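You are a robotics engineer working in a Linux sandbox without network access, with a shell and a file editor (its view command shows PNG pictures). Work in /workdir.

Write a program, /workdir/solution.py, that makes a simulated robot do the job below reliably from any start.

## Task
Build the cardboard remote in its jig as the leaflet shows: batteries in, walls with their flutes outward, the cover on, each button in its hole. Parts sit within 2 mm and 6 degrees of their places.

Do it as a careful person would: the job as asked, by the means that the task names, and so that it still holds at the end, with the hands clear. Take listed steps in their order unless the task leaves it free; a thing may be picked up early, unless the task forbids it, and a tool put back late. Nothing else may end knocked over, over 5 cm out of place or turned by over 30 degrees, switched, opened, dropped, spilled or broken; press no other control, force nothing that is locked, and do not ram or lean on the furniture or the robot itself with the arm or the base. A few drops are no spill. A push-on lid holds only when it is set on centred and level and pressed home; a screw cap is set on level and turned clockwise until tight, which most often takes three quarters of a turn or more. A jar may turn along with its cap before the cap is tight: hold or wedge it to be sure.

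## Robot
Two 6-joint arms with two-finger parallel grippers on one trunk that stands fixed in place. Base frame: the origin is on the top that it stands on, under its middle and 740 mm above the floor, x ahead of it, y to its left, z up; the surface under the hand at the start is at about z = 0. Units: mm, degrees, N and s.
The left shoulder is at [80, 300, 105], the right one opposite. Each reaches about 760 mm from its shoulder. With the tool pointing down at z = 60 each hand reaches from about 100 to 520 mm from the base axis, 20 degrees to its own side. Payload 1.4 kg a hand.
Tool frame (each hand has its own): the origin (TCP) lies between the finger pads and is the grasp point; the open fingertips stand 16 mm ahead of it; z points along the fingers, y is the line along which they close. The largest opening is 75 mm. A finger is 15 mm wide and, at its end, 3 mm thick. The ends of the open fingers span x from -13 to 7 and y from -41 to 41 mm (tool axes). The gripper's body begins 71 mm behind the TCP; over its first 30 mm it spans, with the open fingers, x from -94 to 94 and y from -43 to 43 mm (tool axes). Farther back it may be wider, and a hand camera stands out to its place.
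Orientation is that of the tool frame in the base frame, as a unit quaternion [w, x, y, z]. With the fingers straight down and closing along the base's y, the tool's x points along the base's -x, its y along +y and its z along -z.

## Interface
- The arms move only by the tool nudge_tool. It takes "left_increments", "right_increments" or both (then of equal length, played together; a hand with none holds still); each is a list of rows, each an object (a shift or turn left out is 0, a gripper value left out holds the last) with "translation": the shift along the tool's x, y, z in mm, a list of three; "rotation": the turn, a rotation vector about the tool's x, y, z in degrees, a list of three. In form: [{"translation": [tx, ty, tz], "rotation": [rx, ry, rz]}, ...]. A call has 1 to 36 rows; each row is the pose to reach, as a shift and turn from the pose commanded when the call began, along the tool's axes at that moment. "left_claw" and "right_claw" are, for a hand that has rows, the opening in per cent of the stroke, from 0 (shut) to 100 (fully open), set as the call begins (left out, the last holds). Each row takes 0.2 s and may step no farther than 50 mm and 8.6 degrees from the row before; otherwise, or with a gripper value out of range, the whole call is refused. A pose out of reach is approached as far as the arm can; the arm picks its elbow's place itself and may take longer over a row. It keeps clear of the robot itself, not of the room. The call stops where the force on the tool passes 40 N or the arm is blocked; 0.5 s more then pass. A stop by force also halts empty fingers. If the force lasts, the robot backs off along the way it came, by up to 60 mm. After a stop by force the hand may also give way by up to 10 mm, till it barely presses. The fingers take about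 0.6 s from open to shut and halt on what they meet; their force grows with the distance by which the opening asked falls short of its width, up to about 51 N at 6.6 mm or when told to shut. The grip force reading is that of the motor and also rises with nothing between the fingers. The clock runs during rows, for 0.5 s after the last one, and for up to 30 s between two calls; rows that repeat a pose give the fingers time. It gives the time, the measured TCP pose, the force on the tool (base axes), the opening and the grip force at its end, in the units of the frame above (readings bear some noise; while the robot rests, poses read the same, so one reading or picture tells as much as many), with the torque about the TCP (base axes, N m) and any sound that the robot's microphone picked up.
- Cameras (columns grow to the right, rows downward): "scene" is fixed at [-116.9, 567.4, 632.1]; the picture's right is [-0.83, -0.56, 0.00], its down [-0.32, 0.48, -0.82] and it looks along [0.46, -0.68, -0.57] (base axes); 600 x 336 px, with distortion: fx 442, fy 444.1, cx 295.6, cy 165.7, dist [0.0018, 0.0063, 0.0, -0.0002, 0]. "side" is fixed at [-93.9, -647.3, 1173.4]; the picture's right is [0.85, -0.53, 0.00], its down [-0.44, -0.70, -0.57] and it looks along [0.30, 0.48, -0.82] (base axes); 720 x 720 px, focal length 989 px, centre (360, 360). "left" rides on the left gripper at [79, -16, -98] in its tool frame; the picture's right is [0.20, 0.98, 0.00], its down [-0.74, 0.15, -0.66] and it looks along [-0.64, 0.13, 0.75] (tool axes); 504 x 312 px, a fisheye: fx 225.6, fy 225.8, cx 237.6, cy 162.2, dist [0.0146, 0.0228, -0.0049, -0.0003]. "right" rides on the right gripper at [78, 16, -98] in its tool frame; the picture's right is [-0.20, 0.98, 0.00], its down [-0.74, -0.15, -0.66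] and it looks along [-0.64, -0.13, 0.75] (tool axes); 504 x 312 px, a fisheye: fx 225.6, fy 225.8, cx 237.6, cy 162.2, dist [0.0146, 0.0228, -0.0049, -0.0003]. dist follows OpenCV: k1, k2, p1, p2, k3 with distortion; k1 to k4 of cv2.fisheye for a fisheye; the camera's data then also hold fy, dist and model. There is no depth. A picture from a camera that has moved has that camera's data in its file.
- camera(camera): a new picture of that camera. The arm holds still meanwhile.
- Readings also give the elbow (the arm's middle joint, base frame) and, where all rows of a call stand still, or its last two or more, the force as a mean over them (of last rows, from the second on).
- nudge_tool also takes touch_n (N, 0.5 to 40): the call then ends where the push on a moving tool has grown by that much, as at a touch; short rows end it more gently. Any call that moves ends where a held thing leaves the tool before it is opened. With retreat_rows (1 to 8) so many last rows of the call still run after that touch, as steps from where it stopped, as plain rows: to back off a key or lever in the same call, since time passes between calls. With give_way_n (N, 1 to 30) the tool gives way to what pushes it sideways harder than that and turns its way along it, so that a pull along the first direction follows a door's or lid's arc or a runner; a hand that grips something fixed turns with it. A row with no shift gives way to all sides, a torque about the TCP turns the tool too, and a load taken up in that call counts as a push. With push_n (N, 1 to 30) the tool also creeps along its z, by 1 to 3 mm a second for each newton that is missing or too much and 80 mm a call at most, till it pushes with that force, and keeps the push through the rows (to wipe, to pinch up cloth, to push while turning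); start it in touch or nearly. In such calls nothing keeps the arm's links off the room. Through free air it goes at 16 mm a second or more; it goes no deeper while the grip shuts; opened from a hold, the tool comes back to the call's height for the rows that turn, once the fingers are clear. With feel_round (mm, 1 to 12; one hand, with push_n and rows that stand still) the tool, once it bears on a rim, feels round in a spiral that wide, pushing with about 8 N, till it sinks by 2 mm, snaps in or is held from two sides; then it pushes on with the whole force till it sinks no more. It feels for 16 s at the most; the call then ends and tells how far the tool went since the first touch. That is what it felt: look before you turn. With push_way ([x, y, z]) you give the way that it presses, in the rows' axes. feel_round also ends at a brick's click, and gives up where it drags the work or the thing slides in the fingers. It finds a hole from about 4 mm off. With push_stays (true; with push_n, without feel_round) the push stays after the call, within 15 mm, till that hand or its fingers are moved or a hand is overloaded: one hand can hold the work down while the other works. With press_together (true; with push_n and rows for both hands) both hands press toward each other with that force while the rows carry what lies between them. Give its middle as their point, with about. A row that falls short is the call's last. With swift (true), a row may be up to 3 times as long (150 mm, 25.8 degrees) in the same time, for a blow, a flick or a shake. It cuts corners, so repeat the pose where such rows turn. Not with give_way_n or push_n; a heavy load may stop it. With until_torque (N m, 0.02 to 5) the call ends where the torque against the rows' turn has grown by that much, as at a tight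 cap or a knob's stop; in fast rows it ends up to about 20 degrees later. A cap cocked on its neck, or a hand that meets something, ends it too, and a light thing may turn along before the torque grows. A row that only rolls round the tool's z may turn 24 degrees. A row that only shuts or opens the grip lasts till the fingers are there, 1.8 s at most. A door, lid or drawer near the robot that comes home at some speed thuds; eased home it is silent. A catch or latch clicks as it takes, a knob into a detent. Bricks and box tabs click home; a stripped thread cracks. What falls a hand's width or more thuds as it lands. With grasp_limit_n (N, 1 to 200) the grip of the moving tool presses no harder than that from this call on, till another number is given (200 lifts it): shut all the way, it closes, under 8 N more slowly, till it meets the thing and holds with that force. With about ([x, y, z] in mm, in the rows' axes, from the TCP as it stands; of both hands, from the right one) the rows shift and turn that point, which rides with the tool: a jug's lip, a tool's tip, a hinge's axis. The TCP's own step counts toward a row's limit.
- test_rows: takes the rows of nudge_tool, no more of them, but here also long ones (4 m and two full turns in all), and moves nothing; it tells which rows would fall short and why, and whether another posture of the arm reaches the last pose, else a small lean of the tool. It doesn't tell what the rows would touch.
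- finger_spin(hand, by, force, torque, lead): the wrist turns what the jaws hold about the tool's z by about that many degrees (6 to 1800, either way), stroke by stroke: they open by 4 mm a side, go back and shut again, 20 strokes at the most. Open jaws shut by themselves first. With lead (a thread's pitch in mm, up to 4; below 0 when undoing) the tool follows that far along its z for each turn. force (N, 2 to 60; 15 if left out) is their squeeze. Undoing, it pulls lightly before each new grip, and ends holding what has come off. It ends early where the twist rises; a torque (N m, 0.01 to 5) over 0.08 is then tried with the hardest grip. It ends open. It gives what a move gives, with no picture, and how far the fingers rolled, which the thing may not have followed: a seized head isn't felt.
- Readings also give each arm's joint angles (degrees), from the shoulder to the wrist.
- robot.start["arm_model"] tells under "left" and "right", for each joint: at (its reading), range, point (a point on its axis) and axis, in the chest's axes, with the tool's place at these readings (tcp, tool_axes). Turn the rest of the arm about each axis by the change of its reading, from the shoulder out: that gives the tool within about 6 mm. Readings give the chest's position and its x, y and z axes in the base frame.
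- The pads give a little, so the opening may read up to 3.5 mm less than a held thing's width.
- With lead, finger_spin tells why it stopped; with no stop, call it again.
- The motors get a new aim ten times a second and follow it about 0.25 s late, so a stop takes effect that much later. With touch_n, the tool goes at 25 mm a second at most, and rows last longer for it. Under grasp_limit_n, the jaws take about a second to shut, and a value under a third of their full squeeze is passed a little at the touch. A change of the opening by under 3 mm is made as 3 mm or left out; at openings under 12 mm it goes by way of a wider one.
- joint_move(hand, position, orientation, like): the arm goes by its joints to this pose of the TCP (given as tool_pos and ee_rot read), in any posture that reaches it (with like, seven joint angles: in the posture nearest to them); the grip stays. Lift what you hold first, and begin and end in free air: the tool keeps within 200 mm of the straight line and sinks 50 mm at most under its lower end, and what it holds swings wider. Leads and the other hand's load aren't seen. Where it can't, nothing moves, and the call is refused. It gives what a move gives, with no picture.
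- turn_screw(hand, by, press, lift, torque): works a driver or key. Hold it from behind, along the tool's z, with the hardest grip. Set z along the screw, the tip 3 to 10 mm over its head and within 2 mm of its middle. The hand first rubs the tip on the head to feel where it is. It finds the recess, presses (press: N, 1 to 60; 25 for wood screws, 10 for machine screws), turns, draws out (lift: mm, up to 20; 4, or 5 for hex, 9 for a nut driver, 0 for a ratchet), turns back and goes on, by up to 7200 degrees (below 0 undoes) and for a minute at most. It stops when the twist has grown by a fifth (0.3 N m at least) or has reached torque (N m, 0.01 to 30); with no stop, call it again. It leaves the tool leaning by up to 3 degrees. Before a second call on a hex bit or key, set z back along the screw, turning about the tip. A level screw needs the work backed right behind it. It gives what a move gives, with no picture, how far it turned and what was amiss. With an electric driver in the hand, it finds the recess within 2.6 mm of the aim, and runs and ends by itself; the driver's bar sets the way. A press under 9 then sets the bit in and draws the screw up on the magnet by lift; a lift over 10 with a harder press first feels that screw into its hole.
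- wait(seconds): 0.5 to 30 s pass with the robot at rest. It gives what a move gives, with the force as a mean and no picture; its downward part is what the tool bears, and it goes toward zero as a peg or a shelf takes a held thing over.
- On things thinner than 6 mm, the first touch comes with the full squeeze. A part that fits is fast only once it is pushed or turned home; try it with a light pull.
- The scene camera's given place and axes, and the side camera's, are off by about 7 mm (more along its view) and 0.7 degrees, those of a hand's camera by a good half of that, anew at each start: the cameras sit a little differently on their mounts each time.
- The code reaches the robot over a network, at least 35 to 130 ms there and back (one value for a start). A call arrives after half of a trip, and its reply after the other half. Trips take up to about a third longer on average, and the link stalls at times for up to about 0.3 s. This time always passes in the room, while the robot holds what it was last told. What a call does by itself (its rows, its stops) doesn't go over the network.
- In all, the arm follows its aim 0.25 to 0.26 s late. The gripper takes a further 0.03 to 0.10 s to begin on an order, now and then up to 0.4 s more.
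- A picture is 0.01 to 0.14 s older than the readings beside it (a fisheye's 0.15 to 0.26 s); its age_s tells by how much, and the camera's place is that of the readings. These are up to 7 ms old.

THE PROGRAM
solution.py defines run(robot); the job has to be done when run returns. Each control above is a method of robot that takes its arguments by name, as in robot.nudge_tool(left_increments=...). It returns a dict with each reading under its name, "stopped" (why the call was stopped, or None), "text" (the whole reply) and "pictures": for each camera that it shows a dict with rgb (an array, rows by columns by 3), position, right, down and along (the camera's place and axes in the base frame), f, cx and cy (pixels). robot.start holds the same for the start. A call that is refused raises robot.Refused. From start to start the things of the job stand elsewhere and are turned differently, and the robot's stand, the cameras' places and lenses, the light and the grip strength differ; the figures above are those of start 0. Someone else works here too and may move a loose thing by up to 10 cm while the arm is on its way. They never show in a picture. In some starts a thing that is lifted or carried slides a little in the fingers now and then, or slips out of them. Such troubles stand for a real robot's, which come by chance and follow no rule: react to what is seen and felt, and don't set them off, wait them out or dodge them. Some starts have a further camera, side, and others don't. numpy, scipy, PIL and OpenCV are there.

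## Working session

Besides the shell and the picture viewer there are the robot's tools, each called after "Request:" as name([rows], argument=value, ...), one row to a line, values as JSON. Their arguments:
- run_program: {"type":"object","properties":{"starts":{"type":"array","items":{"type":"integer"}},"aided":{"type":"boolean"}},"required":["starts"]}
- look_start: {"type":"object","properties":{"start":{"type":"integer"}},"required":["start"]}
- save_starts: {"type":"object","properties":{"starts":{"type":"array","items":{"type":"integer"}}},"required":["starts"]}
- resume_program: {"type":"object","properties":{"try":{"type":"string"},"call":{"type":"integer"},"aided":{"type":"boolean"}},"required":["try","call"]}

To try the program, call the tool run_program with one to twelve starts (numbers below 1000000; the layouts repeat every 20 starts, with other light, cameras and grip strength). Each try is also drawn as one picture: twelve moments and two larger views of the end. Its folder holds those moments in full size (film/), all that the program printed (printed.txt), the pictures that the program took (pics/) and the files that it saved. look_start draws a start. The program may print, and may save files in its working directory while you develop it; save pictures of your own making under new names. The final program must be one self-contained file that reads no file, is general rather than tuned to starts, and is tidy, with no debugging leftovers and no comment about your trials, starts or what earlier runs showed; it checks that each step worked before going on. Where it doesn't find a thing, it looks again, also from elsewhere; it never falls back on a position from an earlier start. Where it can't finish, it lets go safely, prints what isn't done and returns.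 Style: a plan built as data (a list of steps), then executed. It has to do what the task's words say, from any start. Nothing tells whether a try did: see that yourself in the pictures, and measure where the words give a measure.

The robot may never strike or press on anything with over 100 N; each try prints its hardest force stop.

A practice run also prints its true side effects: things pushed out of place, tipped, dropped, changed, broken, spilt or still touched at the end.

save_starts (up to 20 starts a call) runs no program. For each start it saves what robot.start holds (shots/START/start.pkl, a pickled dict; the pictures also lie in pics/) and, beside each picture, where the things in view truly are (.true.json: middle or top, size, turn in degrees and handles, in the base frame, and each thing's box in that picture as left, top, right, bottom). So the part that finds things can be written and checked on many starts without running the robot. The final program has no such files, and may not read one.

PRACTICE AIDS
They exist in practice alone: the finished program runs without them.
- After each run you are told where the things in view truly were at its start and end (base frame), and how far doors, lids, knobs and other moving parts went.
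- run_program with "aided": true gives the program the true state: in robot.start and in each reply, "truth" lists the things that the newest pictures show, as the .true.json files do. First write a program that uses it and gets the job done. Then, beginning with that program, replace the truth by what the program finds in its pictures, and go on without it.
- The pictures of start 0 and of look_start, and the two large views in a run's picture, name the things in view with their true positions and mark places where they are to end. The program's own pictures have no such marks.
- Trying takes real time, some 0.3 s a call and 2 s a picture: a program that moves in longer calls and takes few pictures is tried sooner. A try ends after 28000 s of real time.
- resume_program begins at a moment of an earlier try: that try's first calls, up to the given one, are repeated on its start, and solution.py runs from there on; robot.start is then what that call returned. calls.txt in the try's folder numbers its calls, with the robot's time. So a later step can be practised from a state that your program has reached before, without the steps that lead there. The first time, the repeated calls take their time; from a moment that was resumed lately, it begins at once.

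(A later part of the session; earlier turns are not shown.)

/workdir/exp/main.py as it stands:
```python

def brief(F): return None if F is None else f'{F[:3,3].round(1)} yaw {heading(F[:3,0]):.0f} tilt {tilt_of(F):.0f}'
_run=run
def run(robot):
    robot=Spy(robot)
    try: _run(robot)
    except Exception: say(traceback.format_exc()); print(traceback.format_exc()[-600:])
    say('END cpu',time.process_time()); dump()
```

```bash
cd /workdir; python tmp/res.py 012
```

```text
012_start102 [393 v148 t845] END cpu 48.67345 lowers 37 pushed 0 worst 1.6 OK []
      [82 v29 t161] MEND near battery
012_start103 [404 v154 t825] END cpu 45.43899 lowers 37 pushed 1 worst 1.6 OK []
      [170 v63 t345] MEND short wall by the pad
012_start107 [1070 v368 t2374] END cpu 93.416 lowers 189 pushed 0 worst 3.8 BAD ['long wall [-28.  -1.  20.] y-90.0 t25', 'short wall [  -1. -104.   20.] y0.0 t27', 'battery [ 9. 68. 20.] y62.0 t90', 'keypad cover?', 'arrow button?']
      [429 v160 t900] TROUBLE it does not go in
      [438 v163 t924] find bar 0 [ 117.3 -267. 18. ] yaw 116 tilt 0 [('bar', [52.0, -158.0, 21.0], 89, 0.09), ('bar', [72.0, -308.0, 18.0], 0, 0.17), ('bar', [117.0, -267.0, 18
      [442 v164 t942] TROUBLE it is no longer where it was
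      [451 v167 t967] find bar 0 None [('bar', [-44.0, -78.0, 14.0], 90, 0.0), ('bar', [57.0, -307.0, 18.0], 179, 0.15), ('bar', [-145.0, -143.0, 21.0], 90, 0.02)]
      [486 v184 t1032] find bar 8 [ 101.6 -185.4 18. ] yaw 112 tilt 0 [('bar', [-145.0, -143.0, 21.0], 90, 0.02), ('bar', [102.0, -185.0, 18.0], 0, 0.65), ('bar', [102.0, -185.
      [557 v207 t1193] TROUBLE it does not go in
      [561 v208 t1203] find bar 0 [ 101.8 -184.7 18. ] yaw 112 tilt 0 [('bar', [102.0, -185.0, 18.0], 0, 0.65), ('bar', [102.0, -185.0, 18.0], 0, 0.65), ('bar', [102.0, -185.0,
      [628 v229 t1357] TROUBLE it does not go in
012_start108 [453 v170 t964] END cpu 56.28278 lowers 45 pushed 8 worst 2.2 BAD ['arrow button [ -2. -50.  31.] y-1.0 t0']
      [238 v90 t482] ==== relay right 110 from [ -56.3 -371.6 15. ] yaw 1 tilt 89 to [-120. -160. 20.9] yaw 120 tilt 12 lean -34 yaw -89
      [257 v97 t530] find arrow 0 [-122.1 -161.9 18. ] yaw 48 tilt 0 [('arrow', [-44.0, 29.0, 23.0], 87, 0.16), ('arrow', [-43.0, -64.0, 23.0], 86, 0.16), ('arrow', [-122.0, -1
012_start109 [359 v141 t758] END cpu 46.21703 lowers 20 pushed 0 worst 0.8 BAD ['round button?', 'square button?', 'square button?', 'square button?', 'square button?']
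      [235 v91 t477] TROUBLE it is no longer where it was
      [249 v97 t507] find round 0 [-135. -143.8 15.1] yaw -51 tilt 87 [('square', [121.0, -225.0, 18.0], 0, 0.66), ('round', [-135.0, -144.0, 15.0], 84, 0.79), ('round', [-135.
      [249 v97 t507] ==== relay right 106 from [-135. -143.8 15.1] yaw -51 tilt 87 to [-100. -100. 19.3] yaw 30 tilt 12 lean 42 yaw 39
      [250 v97 t512] REPLY nudge_tool None ["right hand out of reach, approached as far as the arm can: row 16 (row 16: the arm would meet the robot's body; short by 9.0 mm and
      [261 v102 t530] TROUBLE the fingers did not get it
      [269 v105 t546] find round 0 [-135.2 -143.7 15.1] yaw -49 tilt 89 [('round', [-135.0, -144.0, 15.0], 84, 0.79), ('round', [-135.0, -144.0, 15.0], 87, 0.8), ('round', [-13
      [269 v105 t546] ==== relay right 108 from [-135.2 -143.7 15.1] yaw -49 tilt 89 to [-100. -100. 19.3] yaw 30 tilt 12 lean 44 yaw 41
      [270 v105 t552] REPLY nudge_tool None ["right hand out of reach, approached as far as the arm can: row 17 (row 17: the arm would meet the robot's body; short by 5.0 mm an
012_start110 [416 v159 t873] END cpu 47.90431 lowers 39 pushed 0 worst 1.6 OK []
      [219 v84 t442] ==== relay right 102 from [ -26.5 -366.8 7.1] yaw -5 tilt 86 to [-140. -60. 19.3] yaw 150 tilt 12 lean -31 yaw -95
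      [242 v93 t496] find round 0 [-141.6 -62. 18. ] yaw -0 tilt 0 [('square', [-51.0, 41.0, 18.0], 0, 0.61), ('square', [-23.0, -176.0, 18.0], 0, 0.64), ('round', [-142.0, -62
      [283 v108 t591] TROUBLE it is no longer where it was
      [297 v114 t618] find square 0 [-148.9 24.6 18. ] yaw 14 tilt 0 [('round', [-142.0, -62.0, 18.0], 0, 0.59), ('square', [-148.0, 24.0, 18.0], 0, 0.66), ('square', [-149.0, 
012_start114 [449 v171 t971] END cpu 52.19405 lowers 37 pushed 0 worst 1.7 OK []
      [82 v29 t159] MEND near battery
      [134 v48 t284] REPLY nudge_tool None ["left hand out of reach, approached as far as the arm can: row 8 (row 8: the arm would meet the robot's body; short by 4.0 mm and 1.
      [136 v49 t285] REPLY nudge_tool None ["left hand out of reach, approached as far as the arm can: row 2 (row 2: the arm would meet the robot's body; short by 5.0 mm and 1.
      [138 v50 t286] REPLY nudge_tool None ["left hand out of reach, approached as far as the arm can: row 2 (row 2: the arm would meet the robot's body; short by 5.0 mm and 1.
      [274 v104 t571] TROUBLE it is no longer where it was
      [288 v110 t600] find square 0 [-66.6 19.4 18. ] yaw 16 tilt 0 [('square', [148.0, -262.0, 6.0], 89, 0.6), ('square', [-66.0, 19.0, 18.0], 0, 0.63), ('square', [-67.0, 19.
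      [336 v128 t708] ==== relay right 54 from [ 148.4 -262.1 6.2] yaw 92 tilt 89 to [-100. -20. 14.7] yaw -180 tilt 90 lean 21 yaw 1
      [357 v136 t761] find square 0 [-99.7 -20.4 14.8] yaw -179 tilt 86 [('square', [-102.0, -20.0, 15.0], 88, 0.24), ('square', [8.0, 0.0, 42.0], 90, 0.04), ('square', [8.0, 0
012_start118 [496 v193 t1055] END cpu 62.1861 lowers 38 pushed 2 worst 1.3 OK []
      [265 v102 t541] TROUBLE it is no longer where it was
      [279 v108 t568] find round 0 [-140.2 0.9 18. ] yaw -0 tilt 0 [('square', [-76.0, -184.0, 18.0], 0, 0.47), ('round', [-140.0, 1.0, 18.0], 0, 0.66), ('round', [-140.0, 1.0,
      [295 v114 t605] ==== relay right 53 from [ 142.9 -244. 6.3] yaw 90 tilt 90 to [-140. -200. 14.5] yaw -180 tilt 90 lean 20 yaw 0
      [300 v116 t621] TROUBLE it is no longer where it was
      [304 v117 t627] find square 0 [ 143. -244.1 6.5] yaw 88 tilt 91 [('round', [-140.0, 1.0, 18.0], 0, 0.66), ('round', [-140.0, 1.0, 18.0], 0, 0.88), ('square', [143.0, -244
      [304 v117 t627] ==== relay right 59 from [ 143. -244.1 6.5] yaw 88 tilt 91 to [-140. -200. 14.5] yaw 180 tilt 90 lean 19 yaw -2
      [323 v124 t676] find square 0 [-138.8 -198.9 14.9] yaw -180 tilt 87 [('round', [-140.0, 1.0, 18.0], 0, 0.88), ('square', [143.0, -244.0, 7.0], 91, 0.52), ('square', [-139
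      [323 v124 t676] ==== relay right 110 from [-138.8 -198.9 14.9] yaw -180 tilt 87 to [-140. -200. 19.5] yaw 180 tilt 18 lean -27 yaw 91
```

```bash
cd /workdir && wc -l src/*.py exp/*.py && cat build.sh
```

```text
    85 src/10_head.py
   262 src/20_view.py
   227 src/30_shapes.py
   219 src/32_bench.py
   277 src/40_arm.py
   155 src/50_grips.py
   361 src/60_job.py
    34 src/70_plan.py
    51 exp/base.py
    28 exp/devlog.py
    40 exp/e1.py
    81 exp/e2.py
    48 exp/e3.py
     8 exp/main.py
    98 exp/vis.py
  1974 total
#!/bin/bash
cd /workdir
if [ "$1" = final ]; then cat src/*.py | grep -v '# dev$' > solution.py; else cat src/*.py exp/devlog.py exp/main.py $1 > solution.py; fi
python -c "import solution"
```

```bash
cd /workdir && cat src/10_head.py src/20_view.py src/30_shapes.py
```

```text
"""Builds the cardboard remote in its jig.

Lengths are in mm and angles in degrees. Poses are 4 x 4 matrices. Unless said otherwise they are
given in the kit's frame: its origin is on the table under the jig's middle, x points toward the
leaflet and y toward the battery end. The grid on the cutting mat tells each hand camera where it
truly is in that frame, which the joints' readings alone do not.
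"""
import functools
import itertools
from typing import NamedTuple

import cv2
import numpy as np
from scipy import ndimage
from scipy.spatial.transform import Rotation

MAT_Z = 8.0
MAT_X = (-170.0, 130.0)
MAT_Y = (-350.0, 350.0)
GRID = 20.0
TIP = 16.0


class Trouble(Exception):
    """A step did not work out."""


# ---------------------------------------------------------------- poses

def pose(place=(0, 0, 0), turn=(0, 0, 0)):
    """The pose at a place, turned by a rotation vector."""
    result = np.eye(4)
    result[:3, :3] = cv2.Rodrigues(np.radians(np.asarray(turn, float)))[0]
    result[:3, 3] = place
    return result


def turn_of(matrix):
    return Rotation.from_matrix(matrix[:3, :3]).as_rotvec(degrees=True)


def inverse(frame):
    result = np.eye(4)
    result[:3, :3] = frame[:3, :3].T
    result[:3, 3] = -frame[:3, :3].T @ frame[:3, 3]
    return result


def carry(frame, points):
    return np.asarray(points, float) @ frame[:3, :3].T + frame[:3, 3]


def moved(frame, shift=(0, 0, 0), turn=None):
    """The pose shifted, and turned about its own origin, along the outer frame's axes."""
    result = frame.copy() if turn is None else pose(turn=turn) @ frame
    result[:3, 3] = frame[:3, 3] + shift
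    return result


def raised(frame, height):
    return moved(frame, (0, 0, height))


def gap(goal, frame):
    """The shift and turn that bring a pose to the goal, as moved takes them."""
    return np.r_[goal[:3, 3] - frame[:3, 3], turn_of(goal[:3, :3] @ frame[:3, :3].T)]


def tool_pose(place, yaw, lean=0.0):
    """Fingers down, the camera looking along the heading yaw, the fingers leaning that way."""
    return pose(place, (0, 0, yaw)) @ pose(turn=(0, 180 - lean, 0))


def heading(vector):
    return np.degrees(np.arctan2(vector[1], vector[0]))


def wrapped(angle, period=360.0):
    return (angle + period / 2) % period - period / 2


def unit(vectors):
    return vectors / (np.linalg.norm(vectors, axis=-1, keepdims=True) + 1e-12)


# ---------------------------------------------------------------- pictures

def sample(image, pixels):
    """The image's values at these (column, row) places, of any array shape."""
    flat = np.asarray(pixels, np.float32).reshape(-1, 2)
    padded = np.zeros((-(-len(flat) // 1024) * 1024, 2), np.float32)
    padded[:len(flat)] = flat
    values = cv2.remap(image, padded.reshape(-1, 1024, 2), None, cv2.INTER_LINEAR,
                       borderMode=cv2.BORDER_REPLICATE)
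    return values.reshape(len(padded), -1)[:len(flat)].reshape(pixels.shape[:-1] + image.shape[2:])


class View:
    """A hand camera's picture and the pose that it was taken from."""

    def __init__(self, picture, frame):
        self.rgb = np.asarray(picture["rgb"], np.float32)
        self.focal = np.array([picture["f"], picture.get("fy", picture["f"])], float)
        self.centre = np.array([picture["cx"], picture["cy"]], float)
        self.bend = np.r_[np.asarray(picture["dist"], float)[3::-1], 1.0]
        self.frame = frame
        self.on_grid = False
        self.clear = self.paints = None

    @property
    def eye(self):
        return self.frame[:3, 3]

    def project(self, points):
        local = (np.asarray(points, float) - self.eye) @ self.frame[:3, :3]
        radius = np.hypot(local[..., 0], local[..., 1]) + 1e-12
        angle = np.arctan2(radius, local[..., 2])
        scale = angle * np.polyval(self.bend, np.minimum(angle, 1.6) ** 2) / radius
        return local[..., :2] * scale[..., None] * self.focal + self.centre

    def rays(self, pixels):
        """Unit vectors through these pixels, in the camera's axes."""
        flat = (np.asarray(pixels, float) - self.centre) / self.focal
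        radius = np.hypot(flat[..., 0], flat[..., 1]) + 1e-12
        angle = radius
        for _ in range(8):
            angle = radius / np.polyval(self.bend, angle ** 2)
        return np.concatenate([flat * (np.sin(angle) / radius)[..., None], np.cos(angle)[..., None]], -1)

    def ground(self, pixels, height):
        """Where the rays through these pixels meet the level plane at that height."""
        rays = self.rays(pixels) @ self.frame[:3, :3].T
        return self.eye + rays * ((height - self.eye[2]) / np.minimum(rays[..., 2:], -1e-3))

    def shows(self, pixels, margin=3):
        size = np.array(self.rgb.shape[1::-1])
        within = np.linalg.norm((pixels - self.centre) / self.focal, axis=-1) < 1.15 - margin / self.focal[0]
        return within & (pixels >= margin).all(-1) & (pixels < size - 1 - margin).all(-1)


def mat_green(rgb):
    red, green, blue = np.moveaxis(rgb, -1, 0)
    return (green > 1.3 * red) & (green > 0.95 * blue) & (blue > 0.95 * red) & (green > 20)


def grid_points(view):
    """Points on the mat's lines: their rays, the normals of the lines' planes, and weights."""
    green = mat_green(cv2.GaussianBlur(view.rgb, (0, 0), 1.0))
    green = cv2.erode(green.astype(np.uint8), np.ones((5, 5), np.uint8)) > 0
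    light = np.log(view.rgb.sum(2) + 30)
    dx, dy, dxx, dxy, dyy = (ndimage.gaussian_filter(light, 1.1, order=order, truncate=5)
                             for order in ((0, 1), (1, 0), (0, 2), (1, 1), (2, 0)))
    crest = green * np.maximum(-(dxx + dyy), 0)
    angle = 0.5 * np.arctan2(-cv2.GaussianBlur(2 * dxy * crest, (0, 0), 2.0),
                             -cv2.GaussianBlur((dxx - dyy) * crest, (0, 0), 2.0))
    nx, ny = np.cos(angle), np.sin(angle)
    curve = dxx * nx * nx + 2 * dxy * nx * ny + dyy * ny * ny
    offset = -(dx * nx + dy * ny) / np.minimum(curve, -1e-6)
    found = green & (curve < -0.012) & (np.abs(offset) < 0.55) & (np.abs(dxx + dyy - curve) < -0.5 * curve)
    across = np.stack([nx[found], ny[found]], 1)
    pixels = np.argwhere(found)[:, ::-1] + across * offset[found][:, None]
    rays = view.rays(pixels)
    planes = unit(np.cross(rays, view.rays(pixels + 0.5 * across[:, ::-1] * (-1, 1))))
    steep = rays @ view.frame[2, :3] < -0.4
    return rays[steep], planes[steep], np.minimum(-curve[found][steep] / 0.04, 1.0)


def square_to_grid(planes, weights, frame):
    """The camera's pose turned so that the seen lines run along x and y."""
    for scale in (0.12, 0.08, 0.06, 0.05, 0.04, 0.04):
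        normals = planes @ frame[:3, :3].T
        ways = np.eye(3)[(np.abs(normals[:, 1]) < np.abs(normals[:, 0])).astype(int)]
        error = (normals * ways).sum(1)
        slope = np.cross(normals, ways)
        weighted = slope.T * weights / (1 + (error / scale) ** 2) ** 2
        frame = moved(frame, turn=-np.degrees(np.linalg.solve(weighted @ slope + np.eye(3), weighted @ error)))
    return frame


def lock_to_grid(rays, planes, weights, frame, focal):
    """The nearest camera pose that lays the points on the grid, and how many of them lie on it."""
    rows = np.arange(len(rays))
    normals = planes @ frame[:3, :3].T
    axis = (np.abs(normals[:, 0]) < np.abs(normals[:, 1])).astype(int)
    weights = weights * (np.abs(normals[rows, 1 - axis]) < 0.2)
    ways = rays @ frame[:3, :3].T
    heights = frame[2, 3] - MAT_Z + np.arange(-20.0, 21.0)
    waves = weights * ways[:, 2] ** 8 * np.exp(-2j * np.pi / GRID * heights[:, None] * ways[rows, axis] / ways[:, 2])
    sums = np.stack([waves[:, axis == a].sum(1) for a in (0, 1)], 1)
    best = np.abs(sums).sum(1).argmax()
    shift = wrapped(GRID / 2 - np.angle(sums[best]) / (2 * np.pi) * GRID - frame[:2, 3], GRID)
    frame = moved(frame, (*shift, heights[best] + MAT_Z - frame[2, 3]))
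    for scale, power in zip((3, 3, 2.5, 2, 2, 1.5, 1.2, 1, 0.7, 0.5, 0.5, 0.5), (12, 10, 8, 6, 4, 3, 2, 1, 0, 0, 0, 0)):
        ways = rays @ frame[:3, :3].T
        start, height = frame[axis, 3], frame[2, 3] - MAT_Z
        lines = (np.floor((start - height * ways[rows, axis] / ways[:, 2]) / GRID) + 0.5) * GRID
        sheets, by_place = np.zeros_like(ways), np.zeros_like(ways)
        sheets[rows, axis], sheets[:, 2] = height, lines - start
        by_place[rows, axis], by_place[:, 2] = -ways[:, 2], ways[rows, axis]
        to_pixels = focal / np.linalg.norm(sheets, axis=1)
        error = (sheets * ways).sum(1) * to_pixels
        slope = np.hstack([by_place, np.radians(np.cross(ways, sheets))]) * to_pixels[:, None]
        weighted = slope.T * weights * np.abs(ways[:, 2]) ** power / (1 + (error / scale) ** 2) ** 2
        step = -np.linalg.solve(weighted @ slope + 1e-3 * np.eye(6), weighted @ error)
        frame = moved(frame, step[:3], step[3:])
    on_line = (np.abs(error) < 0.7) & (weights > 0)
    return frame, min(on_line[axis == 0].sum(), on_line[axis == 1].sum()), on_line.sum() / max((weights > 0).sum(), 1)


def place_by_grid(view, yaws=(0,)):
    """Corrects the view's pose by the mat's grid, up to whole squares, if enough of it shows."""
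    rays, planes, weights = grid_points(view)
    if len(rays) < 200:
        return
    starts = [square_to_grid(planes, weights, moved(view.frame, turn=(0, 0, yaw))) for yaw in yaws]
    best = 0.62
    for start in starts + [view.frame]:
        frame, count, share = lock_to_grid(rays, planes, weights, start, view.focal[0])
        if count > 80 and share > best:
            view.frame, view.on_grid, best = frame, True, share
        if best > 0.85:
            break


def place_on_mat(view):
    """Shifts a view that is locked to the grid by whole squares, so that mat and red pad lie right, if it can tell."""
    xs, ys = np.meshgrid(np.arange(-400, 401, 10.0), np.arange(-400, 401, 10.0))
    cells = np.stack([xs.ravel(), ys.ravel()], 1) + np.round(view.eye[:2] / 10) * 10 + 5
    pixels = view.project(np.c_[cells, np.full(len(cells), MAT_Z)])
    seen = view.shows(pixels) & (sample(view.clear, pixels) > 0.5)
    cells, rgb = cells[seen], sample(cv2.GaussianBlur(view.rgb, (0, 0), 1.0), pixels[seen])
    green = mat_green(rgb)
    red = (rgb[:, 0] > 2.0 * rgb[:, 1]) & (rgb[:, 0] > 50)
    scores = {}
    for shift in itertools.product(np.arange(-240, 241, GRID), np.arange(-400, 401, GRID)):
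        x, y = (cells + shift).T
        mat = (x > MAT_X[0]) & (x < MAT_X[1]) & (y > MAT_Y[0]) & (y < MAT_Y[1])
        base = (np.abs(x) < 30) & (np.abs(y) < 110)
        scores[shift] = (2 * (green & mat & ~base).sum() - (~green & mat & ~base).sum() + (red & base).sum())
    rival, shift = sorted(scores, key=scores.get)[-2:]
    sure = scores[shift] > max(green.sum(), 150, scores[rival] + 25)
    if sure:
        view.frame = moved(view.frame, (*shift, 0))
    return sure


# ---------------------------------------------------------------- the hand as its camera sees it

MOUNTS = {"left": pose((78.7, -16.2, -97.85), (-34.335, -27.958, 74.71)),
          "right": pose((78.7, 16.2, -97.85), (-29.505, -36.24, 96.81))}

# A finger's outline in the tool's frame, y counted from its pad: the back edge, the tip, the outer front edge.
FINGER_OUTLINE = np.array([
    (-47.0, 2.09, -30.0), (-35.3, 1.3, -17.0), (-22.4, 0.34, -3.0), (-13.72, 0.06, 7.0), (-4.8, 0.0, 16.07),
    (5.31, 0.05, 16.03), (6.07, 2.48, 16.0), (5.95, 4.64, 5.0), (5.67, 6.69, -6.13), (6.12, 8.37, -13.81),
    (5.84, 14.66, -28.0), (5.96, 20.49, -42.17)])
# Its sections: z, the back edge's x, the pad's y and the outer face's y.
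FINGER_SECTIONS = np.array([(16, -5, 0, 2.6), (5, -16, 0, 4.7), (-14, -33, 1, 8.5), (-30, -47, 2, 15.5),
                            (-48, -78, 3, 24), (-71, -94, 3, 30)], float)
FINGER_FRONT = 6.0


def finger_points(width, step):
    """Points along both fingers' outlines, the outlines' directions there, and each point's side."""
    points, ways, sides = [], [], []
    for side in (1, -1):
        corners = (FINGER_OUTLINE + (0, width / 2, 0)) * (1, side, 1)
        for start, end in zip(corners[:-1], corners[1:]):
            count = max(2, int(np.linalg.norm(end - start) / step))
            points += [start + (end - start) * (k + 0.5) / count for k in range(count)]
            ways += [unit(end - start)] * count
            sides += [side] * count
    return np.array(points), np.array(ways), np.array(sides)


def edge_normals(view, points, ways):
    pixels = view.project(points)
    return pixels, unit(view.project(points + 0.1 * ways) - pixels)[..., ::-1] * (1, -1)


def peak_offsets(strength, preference, offsets):
    """For each row, the offset of the peak that is preferred most, and its strength."""
    inner = strength[:, 2:-2]
    is_peak = (inner >= strength[:, 1:-3]) & (inner > strength[:, 3:-1])
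    score = np.where(is_peak, preference[:, 2:-2], -np.inf)
    rows, best = np.arange(len(strength)), score.argmax(1) + 2
    before, top, after = (strength[rows, best + k] for k in (-2, 0, 2))
    shift = np.clip(0.5 * (before - after) / np.minimum(before - 2 * top + after, -1e-9), -0.5, 0.5)
    return offsets[best] + 2 * (offsets[1] - offsets[0]) * shift, top * is_peak.any(1)


def find_mount(hand, shots):
    """The camera's pose on the hand, from (picture, opening) pairs, and the share of outline that fits."""
    views = [View(picture, MOUNTS[hand]) for picture, _ in shots]
    greys = [cv2.GaussianBlur(view.rgb.max(2), (0, 0), 0.6) for view in views]
    outlines = [finger_points(width, 1.5) for _, width in shots]

    def outline(index, change):
        points, ways, sides = outlines[index]
        views[index].frame = moved(MOUNTS[hand], change[:3], change[3:])
        pixels, normals = edge_normals(views[index], points, ways)
        return pixels, normals * sides[:, None]

    change = np.zeros(6)
    for spacing in (2.0, 1.0):
        shifts = spacing * np.array(list(itertools.product(range(-6, 7), repeat=3)))
        score = np.zeros(len(shifts))
        for index, grey in enumerate(greys):
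            light = np.log(cv2.GaussianBlur(grey, (0, 0), 1.5) + 20)
            normals = outline(index, change)[1]
            pixels = views[index].project(outlines[index][0] - shifts[:, None])
            score += np.minimum(sample(light, pixels + 2.5 * normals) - sample(light, pixels - 2.5 * normals), 0.5).sum(1)
        change[:3] += shifts[score.argmax()]
    prior = np.array([4, 4, 4, 0.25, 0.25, 0.25]) ** -2.0
    for reach in (4, 3, 2, 2, 2):
        offsets = np.arange(-reach - 2, reach + 2.01, 0.25)
        normal, pull, fits = np.diag(prior), -prior * change, []
        for index, grey in enumerate(greys):
            pixels, normals = outline(index, change)
            profile = sample(grey, pixels[:, None] + normals[:, None] * offsets[:, None])
            rise = profile[:, 12:-4] - profile[:, 4:-12]
            error, strength = peak_offsets(rise, rise / (profile[:, :-16] + 15), offsets[8:-8])
            slope = np.stack([((outline(index, change + 0.01 * e)[0] - pixels) * normals).sum(1) / 0.01
                              for e in np.eye(6)], 1)
            weighted = slope.T * (strength > 10) / (1 + (4 * error / reach) ** 2) ** 2 / 0.4 ** 2
            normal, pull = normal + weighted @ slope, pull + weighted @ error
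            fits.append((strength > 10) & (np.abs(error) < 0.6))
        change += np.linalg.solve(normal, pull)
    return moved(MOUNTS[hand], change[:3], change[3:]), np.concatenate(fits).mean()


def finger_pieces(width):
    """Both fingers as convex pieces, each given by its corners in the tool's frame."""
    rings = [[(x, y + width / 2, z) for x in (back, FINGER_FRONT) for y in (pad, outer)]
             for z, back, pad, outer in FINGER_SECTIONS]
    return [np.array(lower + upper) * (1, side, 1) for side in (1, -1) for lower, upper in zip(rings[:-1], rings[1:])]


def clear_of_hand(view, tool, width):
    """A mask of the pixels that the hand does not cover."""
    mask = np.ones(view.rgb.shape[:2], np.uint8)
    palm = np.array(list(itertools.product((-60, 8), np.linspace(-70, 70, 9), (-62, -90))))
    for corners in finger_pieces(width) + [palm]:
        cv2.fillConvexPoly(mask, cv2.convexHull(np.round(view.project(carry(tool, corners))).astype(np.int32)), 0)
    return cv2.erode(mask, np.ones((3, 3), np.uint8)).astype(np.float32)


# ---------------------------------------------------------------- what the parts look like

# Each colour as log(red / green) and log(blue / green), under light in which the mat has the first one.
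HUES = {"mat": (-0.61, -0.24), "card": (0.19, -0.39), "red": (0.85, -0.1), "orange": (0.58, -0.9),
        "yellow": (0.1, -1.05), "green": (-0.85, -0.62), "blue": (-0.58, 0.5), "grey": (0.0, 0.03)}
PAINTS = list(HUES) + ["bright", "dim", "hole"]


def paint_maps(view):
    """For each paint, how much each pixel looks like it."""
    if view.paints is None:
        soft = cv2.GaussianBlur(view.rgb, (0, 0), 0.7)
        green = mat_green(soft)
        light = np.log(soft + 4)
        cast = np.median(light[green], 0) if green.sum() > 2000 else np.array([HUES["mat"][0], 0, HUES["mat"][1]])
        hue = (light - cast)[..., ::2] - (light - cast)[..., 1:2] + HUES["mat"]
        hue = np.clip(hue, (-1.1, -1.2), (1.0, 0.7)).astype(np.float32)
        likeness = np.stack([np.exp(-((hue - np.float32(centre)) ** 2).sum(2) / 0.08) for centre in HUES.values()])
        maps = dict(zip(HUES, likeness / (likeness.sum(0) + 1e-4)))
        level = np.log(view.rgb.mean(2) + 15)
        maps.update(bright=2.5 * level, dim=-2.5 * level, hole=-0.7 * maps["grey"] - 0.7 * level)
        view.paints = np.stack([maps[paint] for paint in PAINTS])
    return view.paints


def paint_at(view, pixels, paints):
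    maps = paint_maps(view)
    rows = np.clip(pixels[..., 1], 0, maps.shape[1] - 1) + paints * maps.shape[1]
    return sample(maps.reshape(-1, maps.shape[2]), np.stack([pixels[..., 0], rows], -1))


def oblong(length, width, centre=(0, 0)):
    return np.array([(1, 1), (-1, 1), (-1, -1), (1, -1)]) * (length / 2, width / 2) + centre


def disc(diameter, centre=(0, 0), corners=16):
    angles = np.arange(corners) * 2 * np.pi / corners
    return 0.505 * diameter * np.c_[np.cos(angles), np.sin(angles)] + centre


def pointers(inner, outer, width, count):
    corners = np.array([(outer, 0, 0), (inner, width / 2, 0), (inner, -width / 2, 0)])
    return [carry(pose(turn=(0, 0, 360 * k / count)), corners)[:, :2] for k in range(count)]


def level_faces(outlines, height, paint):
    return [(np.c_[outline, np.full(len(outline), height)], paint) for outline in outlines]


def prism(outline, levels, paints, top=None):
    """The faces of an upright prism that is painted in layers."""
    faces = level_faces([outline[::-1]], levels[0], "card")
    for low, high, paint in zip(levels[:-1], levels[1:], paints):
        for start, end in zip(outline, np.roll(outline, -1, 0)):
            faces.append((np.array([(*start, low), (*end, low), (*end, high), (*start, high)]), paint))
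    return faces + level_faces([outline], levels[-1], top or paints[-1])


class Shape:
    """A kind of part: its painted faces about its middle, its main colour, and the turn after which it looks the same."""

    def __init__(self, kind, faces, colour, period=360):
        self.kind, self.colour, self.period = kind, PAINTS.index(colour), period
        corners = np.concatenate([face for face, _ in faces])
        self.half = np.abs(corners).max(0)
        step = 2.0 + self.half.max() / 40
        rings = [np.concatenate([np.linspace(start, end, int(np.linalg.norm(end - start) / step) + 1, endpoint=False)
                                 for start, end in zip(face, np.roll(face, -1, 0))]) for face, _ in faces]
        counts = [len(ring) for ring in rings]
        self.rings = np.split(np.arange(sum(counts)), np.cumsum(counts)[:-1])
        self.points = np.concatenate(rings)
        self.next = np.concatenate([np.roll(ring, -1) for ring in self.rings])
        self.paints = np.repeat([PAINTS.index(paint) for _, paint in faces], counts)
        self.normals = np.repeat([unit(np.cross(face[1] - face[0], face[2] - face[1])) for face, _ in faces], counts, 0)

    def depth(self, frame):
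        """How far the part reaches below its middle."""
        down = np.abs(frame[2, :3]) * self.half
        if self.kind in ("round", "arrow"):
            return np.hypot(down[0], down[1]) + down[2]
        return down[0] + np.hypot(down[1], down[2]) if self.kind == "battery" else down.sum()


def button(kind, outline, colour, period, marks=()):
    faces = prism(outline, (-10, 2.0, 10), ("card", colour))
    for outlines, paint in marks:
        faces += level_faces(outlines, 10, paint)
    return Shape(kind, faces, colour, period)


def wall(length):
    """A wall without its tabs; its flutes face -y."""
    faces = prism(oblong(length, 4.0), (-8, 8), ("card",))
    faces[1] = (faces[1][0], "red")
    return Shape("wall", faces, "red")


HOLES = {"arrow": [(0, -51)], "round": [(-11, -80.2), (11, -80.2)], "bar": [(-11, 29), (11, 29)],
         "square": [(-11, 1), (11, 1), (-11, -20), (11, -20)]}
TABS = 6.0
BASE_Z = 14.5

BASE = Shape("base", level_faces([oblong(58, 210)], 0, "grey")
             + level_faces([oblong(4.8, 30, (x, y)) for x in (-24.3, 24.3) for y in (-60, 60)]
                           + [oblong(24, 4.8, (0, y)) for y in (-100.3, 100.3)], 0, "hole")
             + prism(oblong(41, 142.5, (0, -25.2)), (0, 6.7), ("card",), "red"), "red")
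COVER = Shape("cover", prism(oblong(58, 210.2), (-2.2, 2.2), ("card",), "grey")
              + level_faces([disc(30.8, at, 32) for at in HOLES["arrow"]] + [disc(14.8, at) for at in HOLES["round"]]
                            + [oblong(13.8, 13.8, at) for at in HOLES["square"]]
                            + [oblong(12.8, 26.8, at) for at in HOLES["bar"]], 2.2, "hole")
              + level_faces([oblong(23.5, 30, (0, 75.7))], 2.2, "bright"), "grey")
BATTERY = Shape("battery", [(carry(pose(turn=(0, 90, 0)), face), paint)
                            for face, paint in prism(disc(10.4), (-22, 11, 22), ("blue", "grey"))], "blue")
LONG_WALL, SHORT_WALL = wall(204.6), wall(43.0)
ARROW = button("arrow", disc(30, corners=24), "grey", 90,
               [(pointers(8.3, 13.4, 6, 4) + [disc(11)], "bright"), ([disc(7.8)], "dim")])
BAR = button("bar", oblong(26, 12), "grey", 180, [(pointers(4.7, 10.4, 6.4, 2), "bright")])
WHITE_ROUND = button("round", disc(14), "grey", 15, [([disc(7.4)], "dim"), ([disc(3.8)], "bright")])
RED_ROUND = button("round", disc(14), "red", 15, [([disc(7.4)], "bright"), ([disc(3.8)], "dim")])
SQUARES = {colour: button("square", oblong(13, 13), colour, 90) for colour in ("blue", "yellow", "green", "orange")}


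# ---------------------------------------------------------------- fitting a shape to pictures

def hidden_by(boxes, points, eye):
    """Which points lie behind or in one of these (pose, half size) boxes."""
    hidden = np.zeros(len(points), bool)
    for frame, half in boxes:
        starts = carry(inverse(frame), points)
        ways = carry(inverse(frame), eye) - starts + 1e-9
        near, far = np.sort([(-half - starts) / ways, (half - starts) / ways], 0)
        hidden |= np.maximum(near.max(1), 0) + 1e-3 < far.min(1)
    return hidden


class Outline:
    """The borders between a shape's paints as a view should show them."""

    def __init__(self, view, shape, frame, boxes=()):
        self.view = view
        corners = carry(frame, shape.points)
        pixels = view.project(corners)
        facing = ((view.eye - corners) * (shape.normals @ frame[:3, :3].T)).sum(1) > 0
        origin = pixels.min(0) - 4
        drawing = np.zeros((2 * (pixels.max(0) + 4 - origin)).astype(int)[::-1], np.uint8)
        fine = np.round(32 * (pixels - origin)).astype(np.int32)
        for ring in shape.rings:
            if facing[ring[0]]:
                cv2.fillPoly(drawing, [fine[ring]], int(shape.paints[ring[0]]), shift=4)
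        along = pixels[shape.next] - pixels
        points, pixels = (corners + corners[shape.next]) / 2, pixels + along / 2
        inward = unit(along)[:, ::-1] * (1, -1)
        inner, outer = (drawing[tuple(np.round(2 * (pixels + step * inward - origin)).astype(int).T[::-1])]
                        for step in (1.5, -1.5))
        border = facing & (inner == shape.paints) & (outer != shape.paints)
        kept = border & view.shows(pixels) & ~hidden_by(boxes, points, view.eye)
        kept &= sample(view.clear, pixels) > 0.99
        lengths = np.linalg.norm(along, axis=1)
        self.share = lengths[kept].sum() / (lengths[border].sum() + 1e-9)
        self.points, self.pixels, self.inward = points[kept], pixels[kept], inward[kept]
        self.paints, self.lengths = shape.paints[kept], lengths[kept]

    def flow(self):
        """How each pixel moves per mm along x, y and z."""
        return 10 * (self.view.project(self.points + 0.1 * np.eye(3)[:, None]) - self.view.project(self.points))

    def contrast(self, pixels):
        """How much more of its paint there is inside each border than outside, were it at these pixels."""
        sides = np.stack([pixels + 1.5 * self.inward, pixels - 1.5 * self.inward])
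        inner, outer = paint_at(self.view, sides, self.paints)
        step = np.abs(np.subtract(*paint_at(self.view, sides, PAINTS.index("bright"))))
        by_light = np.where(self.paints < len(HUES), 0.6 * inner * outer * np.minimum(step, 1), 0)
        return np.clip(inner - outer + by_light, -1, 1)

    def offsets(self, reach):
        """How far inward the picture's nearest fitting edge lies, and how well it fits."""
        steps = np.arange(-reach - 1.5, reach + 1.6, 0.5)
        tracks = self.pixels + steps[:, None, None] * self.inward
        colours = sample(self.view.rgb, tracks)
        strength = ndimage.gaussian_filter1d(np.linalg.norm(colours[2:] - colours[:-2], axis=2), 1.0, axis=0)
        fitness = np.maximum(self.contrast(tracks[1:-1]), 0) + 0.1
        liking = fitness * np.sqrt(strength) * np.exp(-0.7 * (steps[1:-1, None] / reach) ** 2)
        offsets, strength = peak_offsets(strength.T, liking.T, steps[1:-1])
        fitness = np.maximum(self.contrast(self.pixels + offsets[:, None] * self.inward), 0) + 0.1
        return offsets, fitness * np.minimum(strength / 10, 1)


def outlines(views, shape, frame, boxes):
    found = [Outline(view, shape, frame, boxes) for view in views]
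    return [outline for outline in found if len(outline.points) > 2]


def match(views, shape, frame, boxes=(), shifts=((0, 0, 0),)):
    """How well the views show the shape at this pose, about 0 to 0.8, for each of these small shifts."""
    total, length = np.zeros(len(shifts)), 20.0
    for outline in outlines(views, shape, frame, boxes):
        total += outline.contrast(outline.pixels + np.tensordot(shifts, outline.flow(), 1)) @ outline.lengths
        length += outline.lengths.sum()
    return total / length


def colour_match(views, shape, frame):
    """Like match, by the borders of the shape's main colour alone."""
    total, length = 0.0, 20.0
    for outline in outlines(views, shape, frame, ()):
        lengths = outline.lengths * (outline.paints == shape.colour)
        total, length = total + outline.contrast(outline.pixels) @ lengths, length + lengths.sum()
    return total / length


def fit(views, shape, guess, spread, boxes=(), start=None):
    """The pose near the guess that the views show, and its match. The spread says how far off the guess may be."""
    frame = guess if start is None else start
    prior = np.diag(np.array(spread, float) ** -2) if np.ndim(spread) == 1 else np.linalg.inv(spread @ spread.T)
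    for reach in (4, 3, 3, 2, 2, 1.5):
        normal, pull = prior.copy(), prior @ gap(guess, frame)
        for outline in outlines(views, shape, frame, boxes):
            offsets, fitness = outline.offsets(reach)
            by_shift = (outline.flow() * outline.inward).sum(2).T
            slope = np.c_[by_shift, np.radians(np.cross(outline.points - frame[:3, 3], by_shift))]
            weighted = slope.T * outline.lengths * fitness / (1 + (1.5 * offsets / reach) ** 2) ** 2
            normal, pull = normal + weighted @ slope, pull + weighted @ offsets
        step = np.linalg.solve(normal, pull)
        frame = moved(frame, step[:3], step[3:])
    return frame, match(views, shape, frame, boxes)[0]
```

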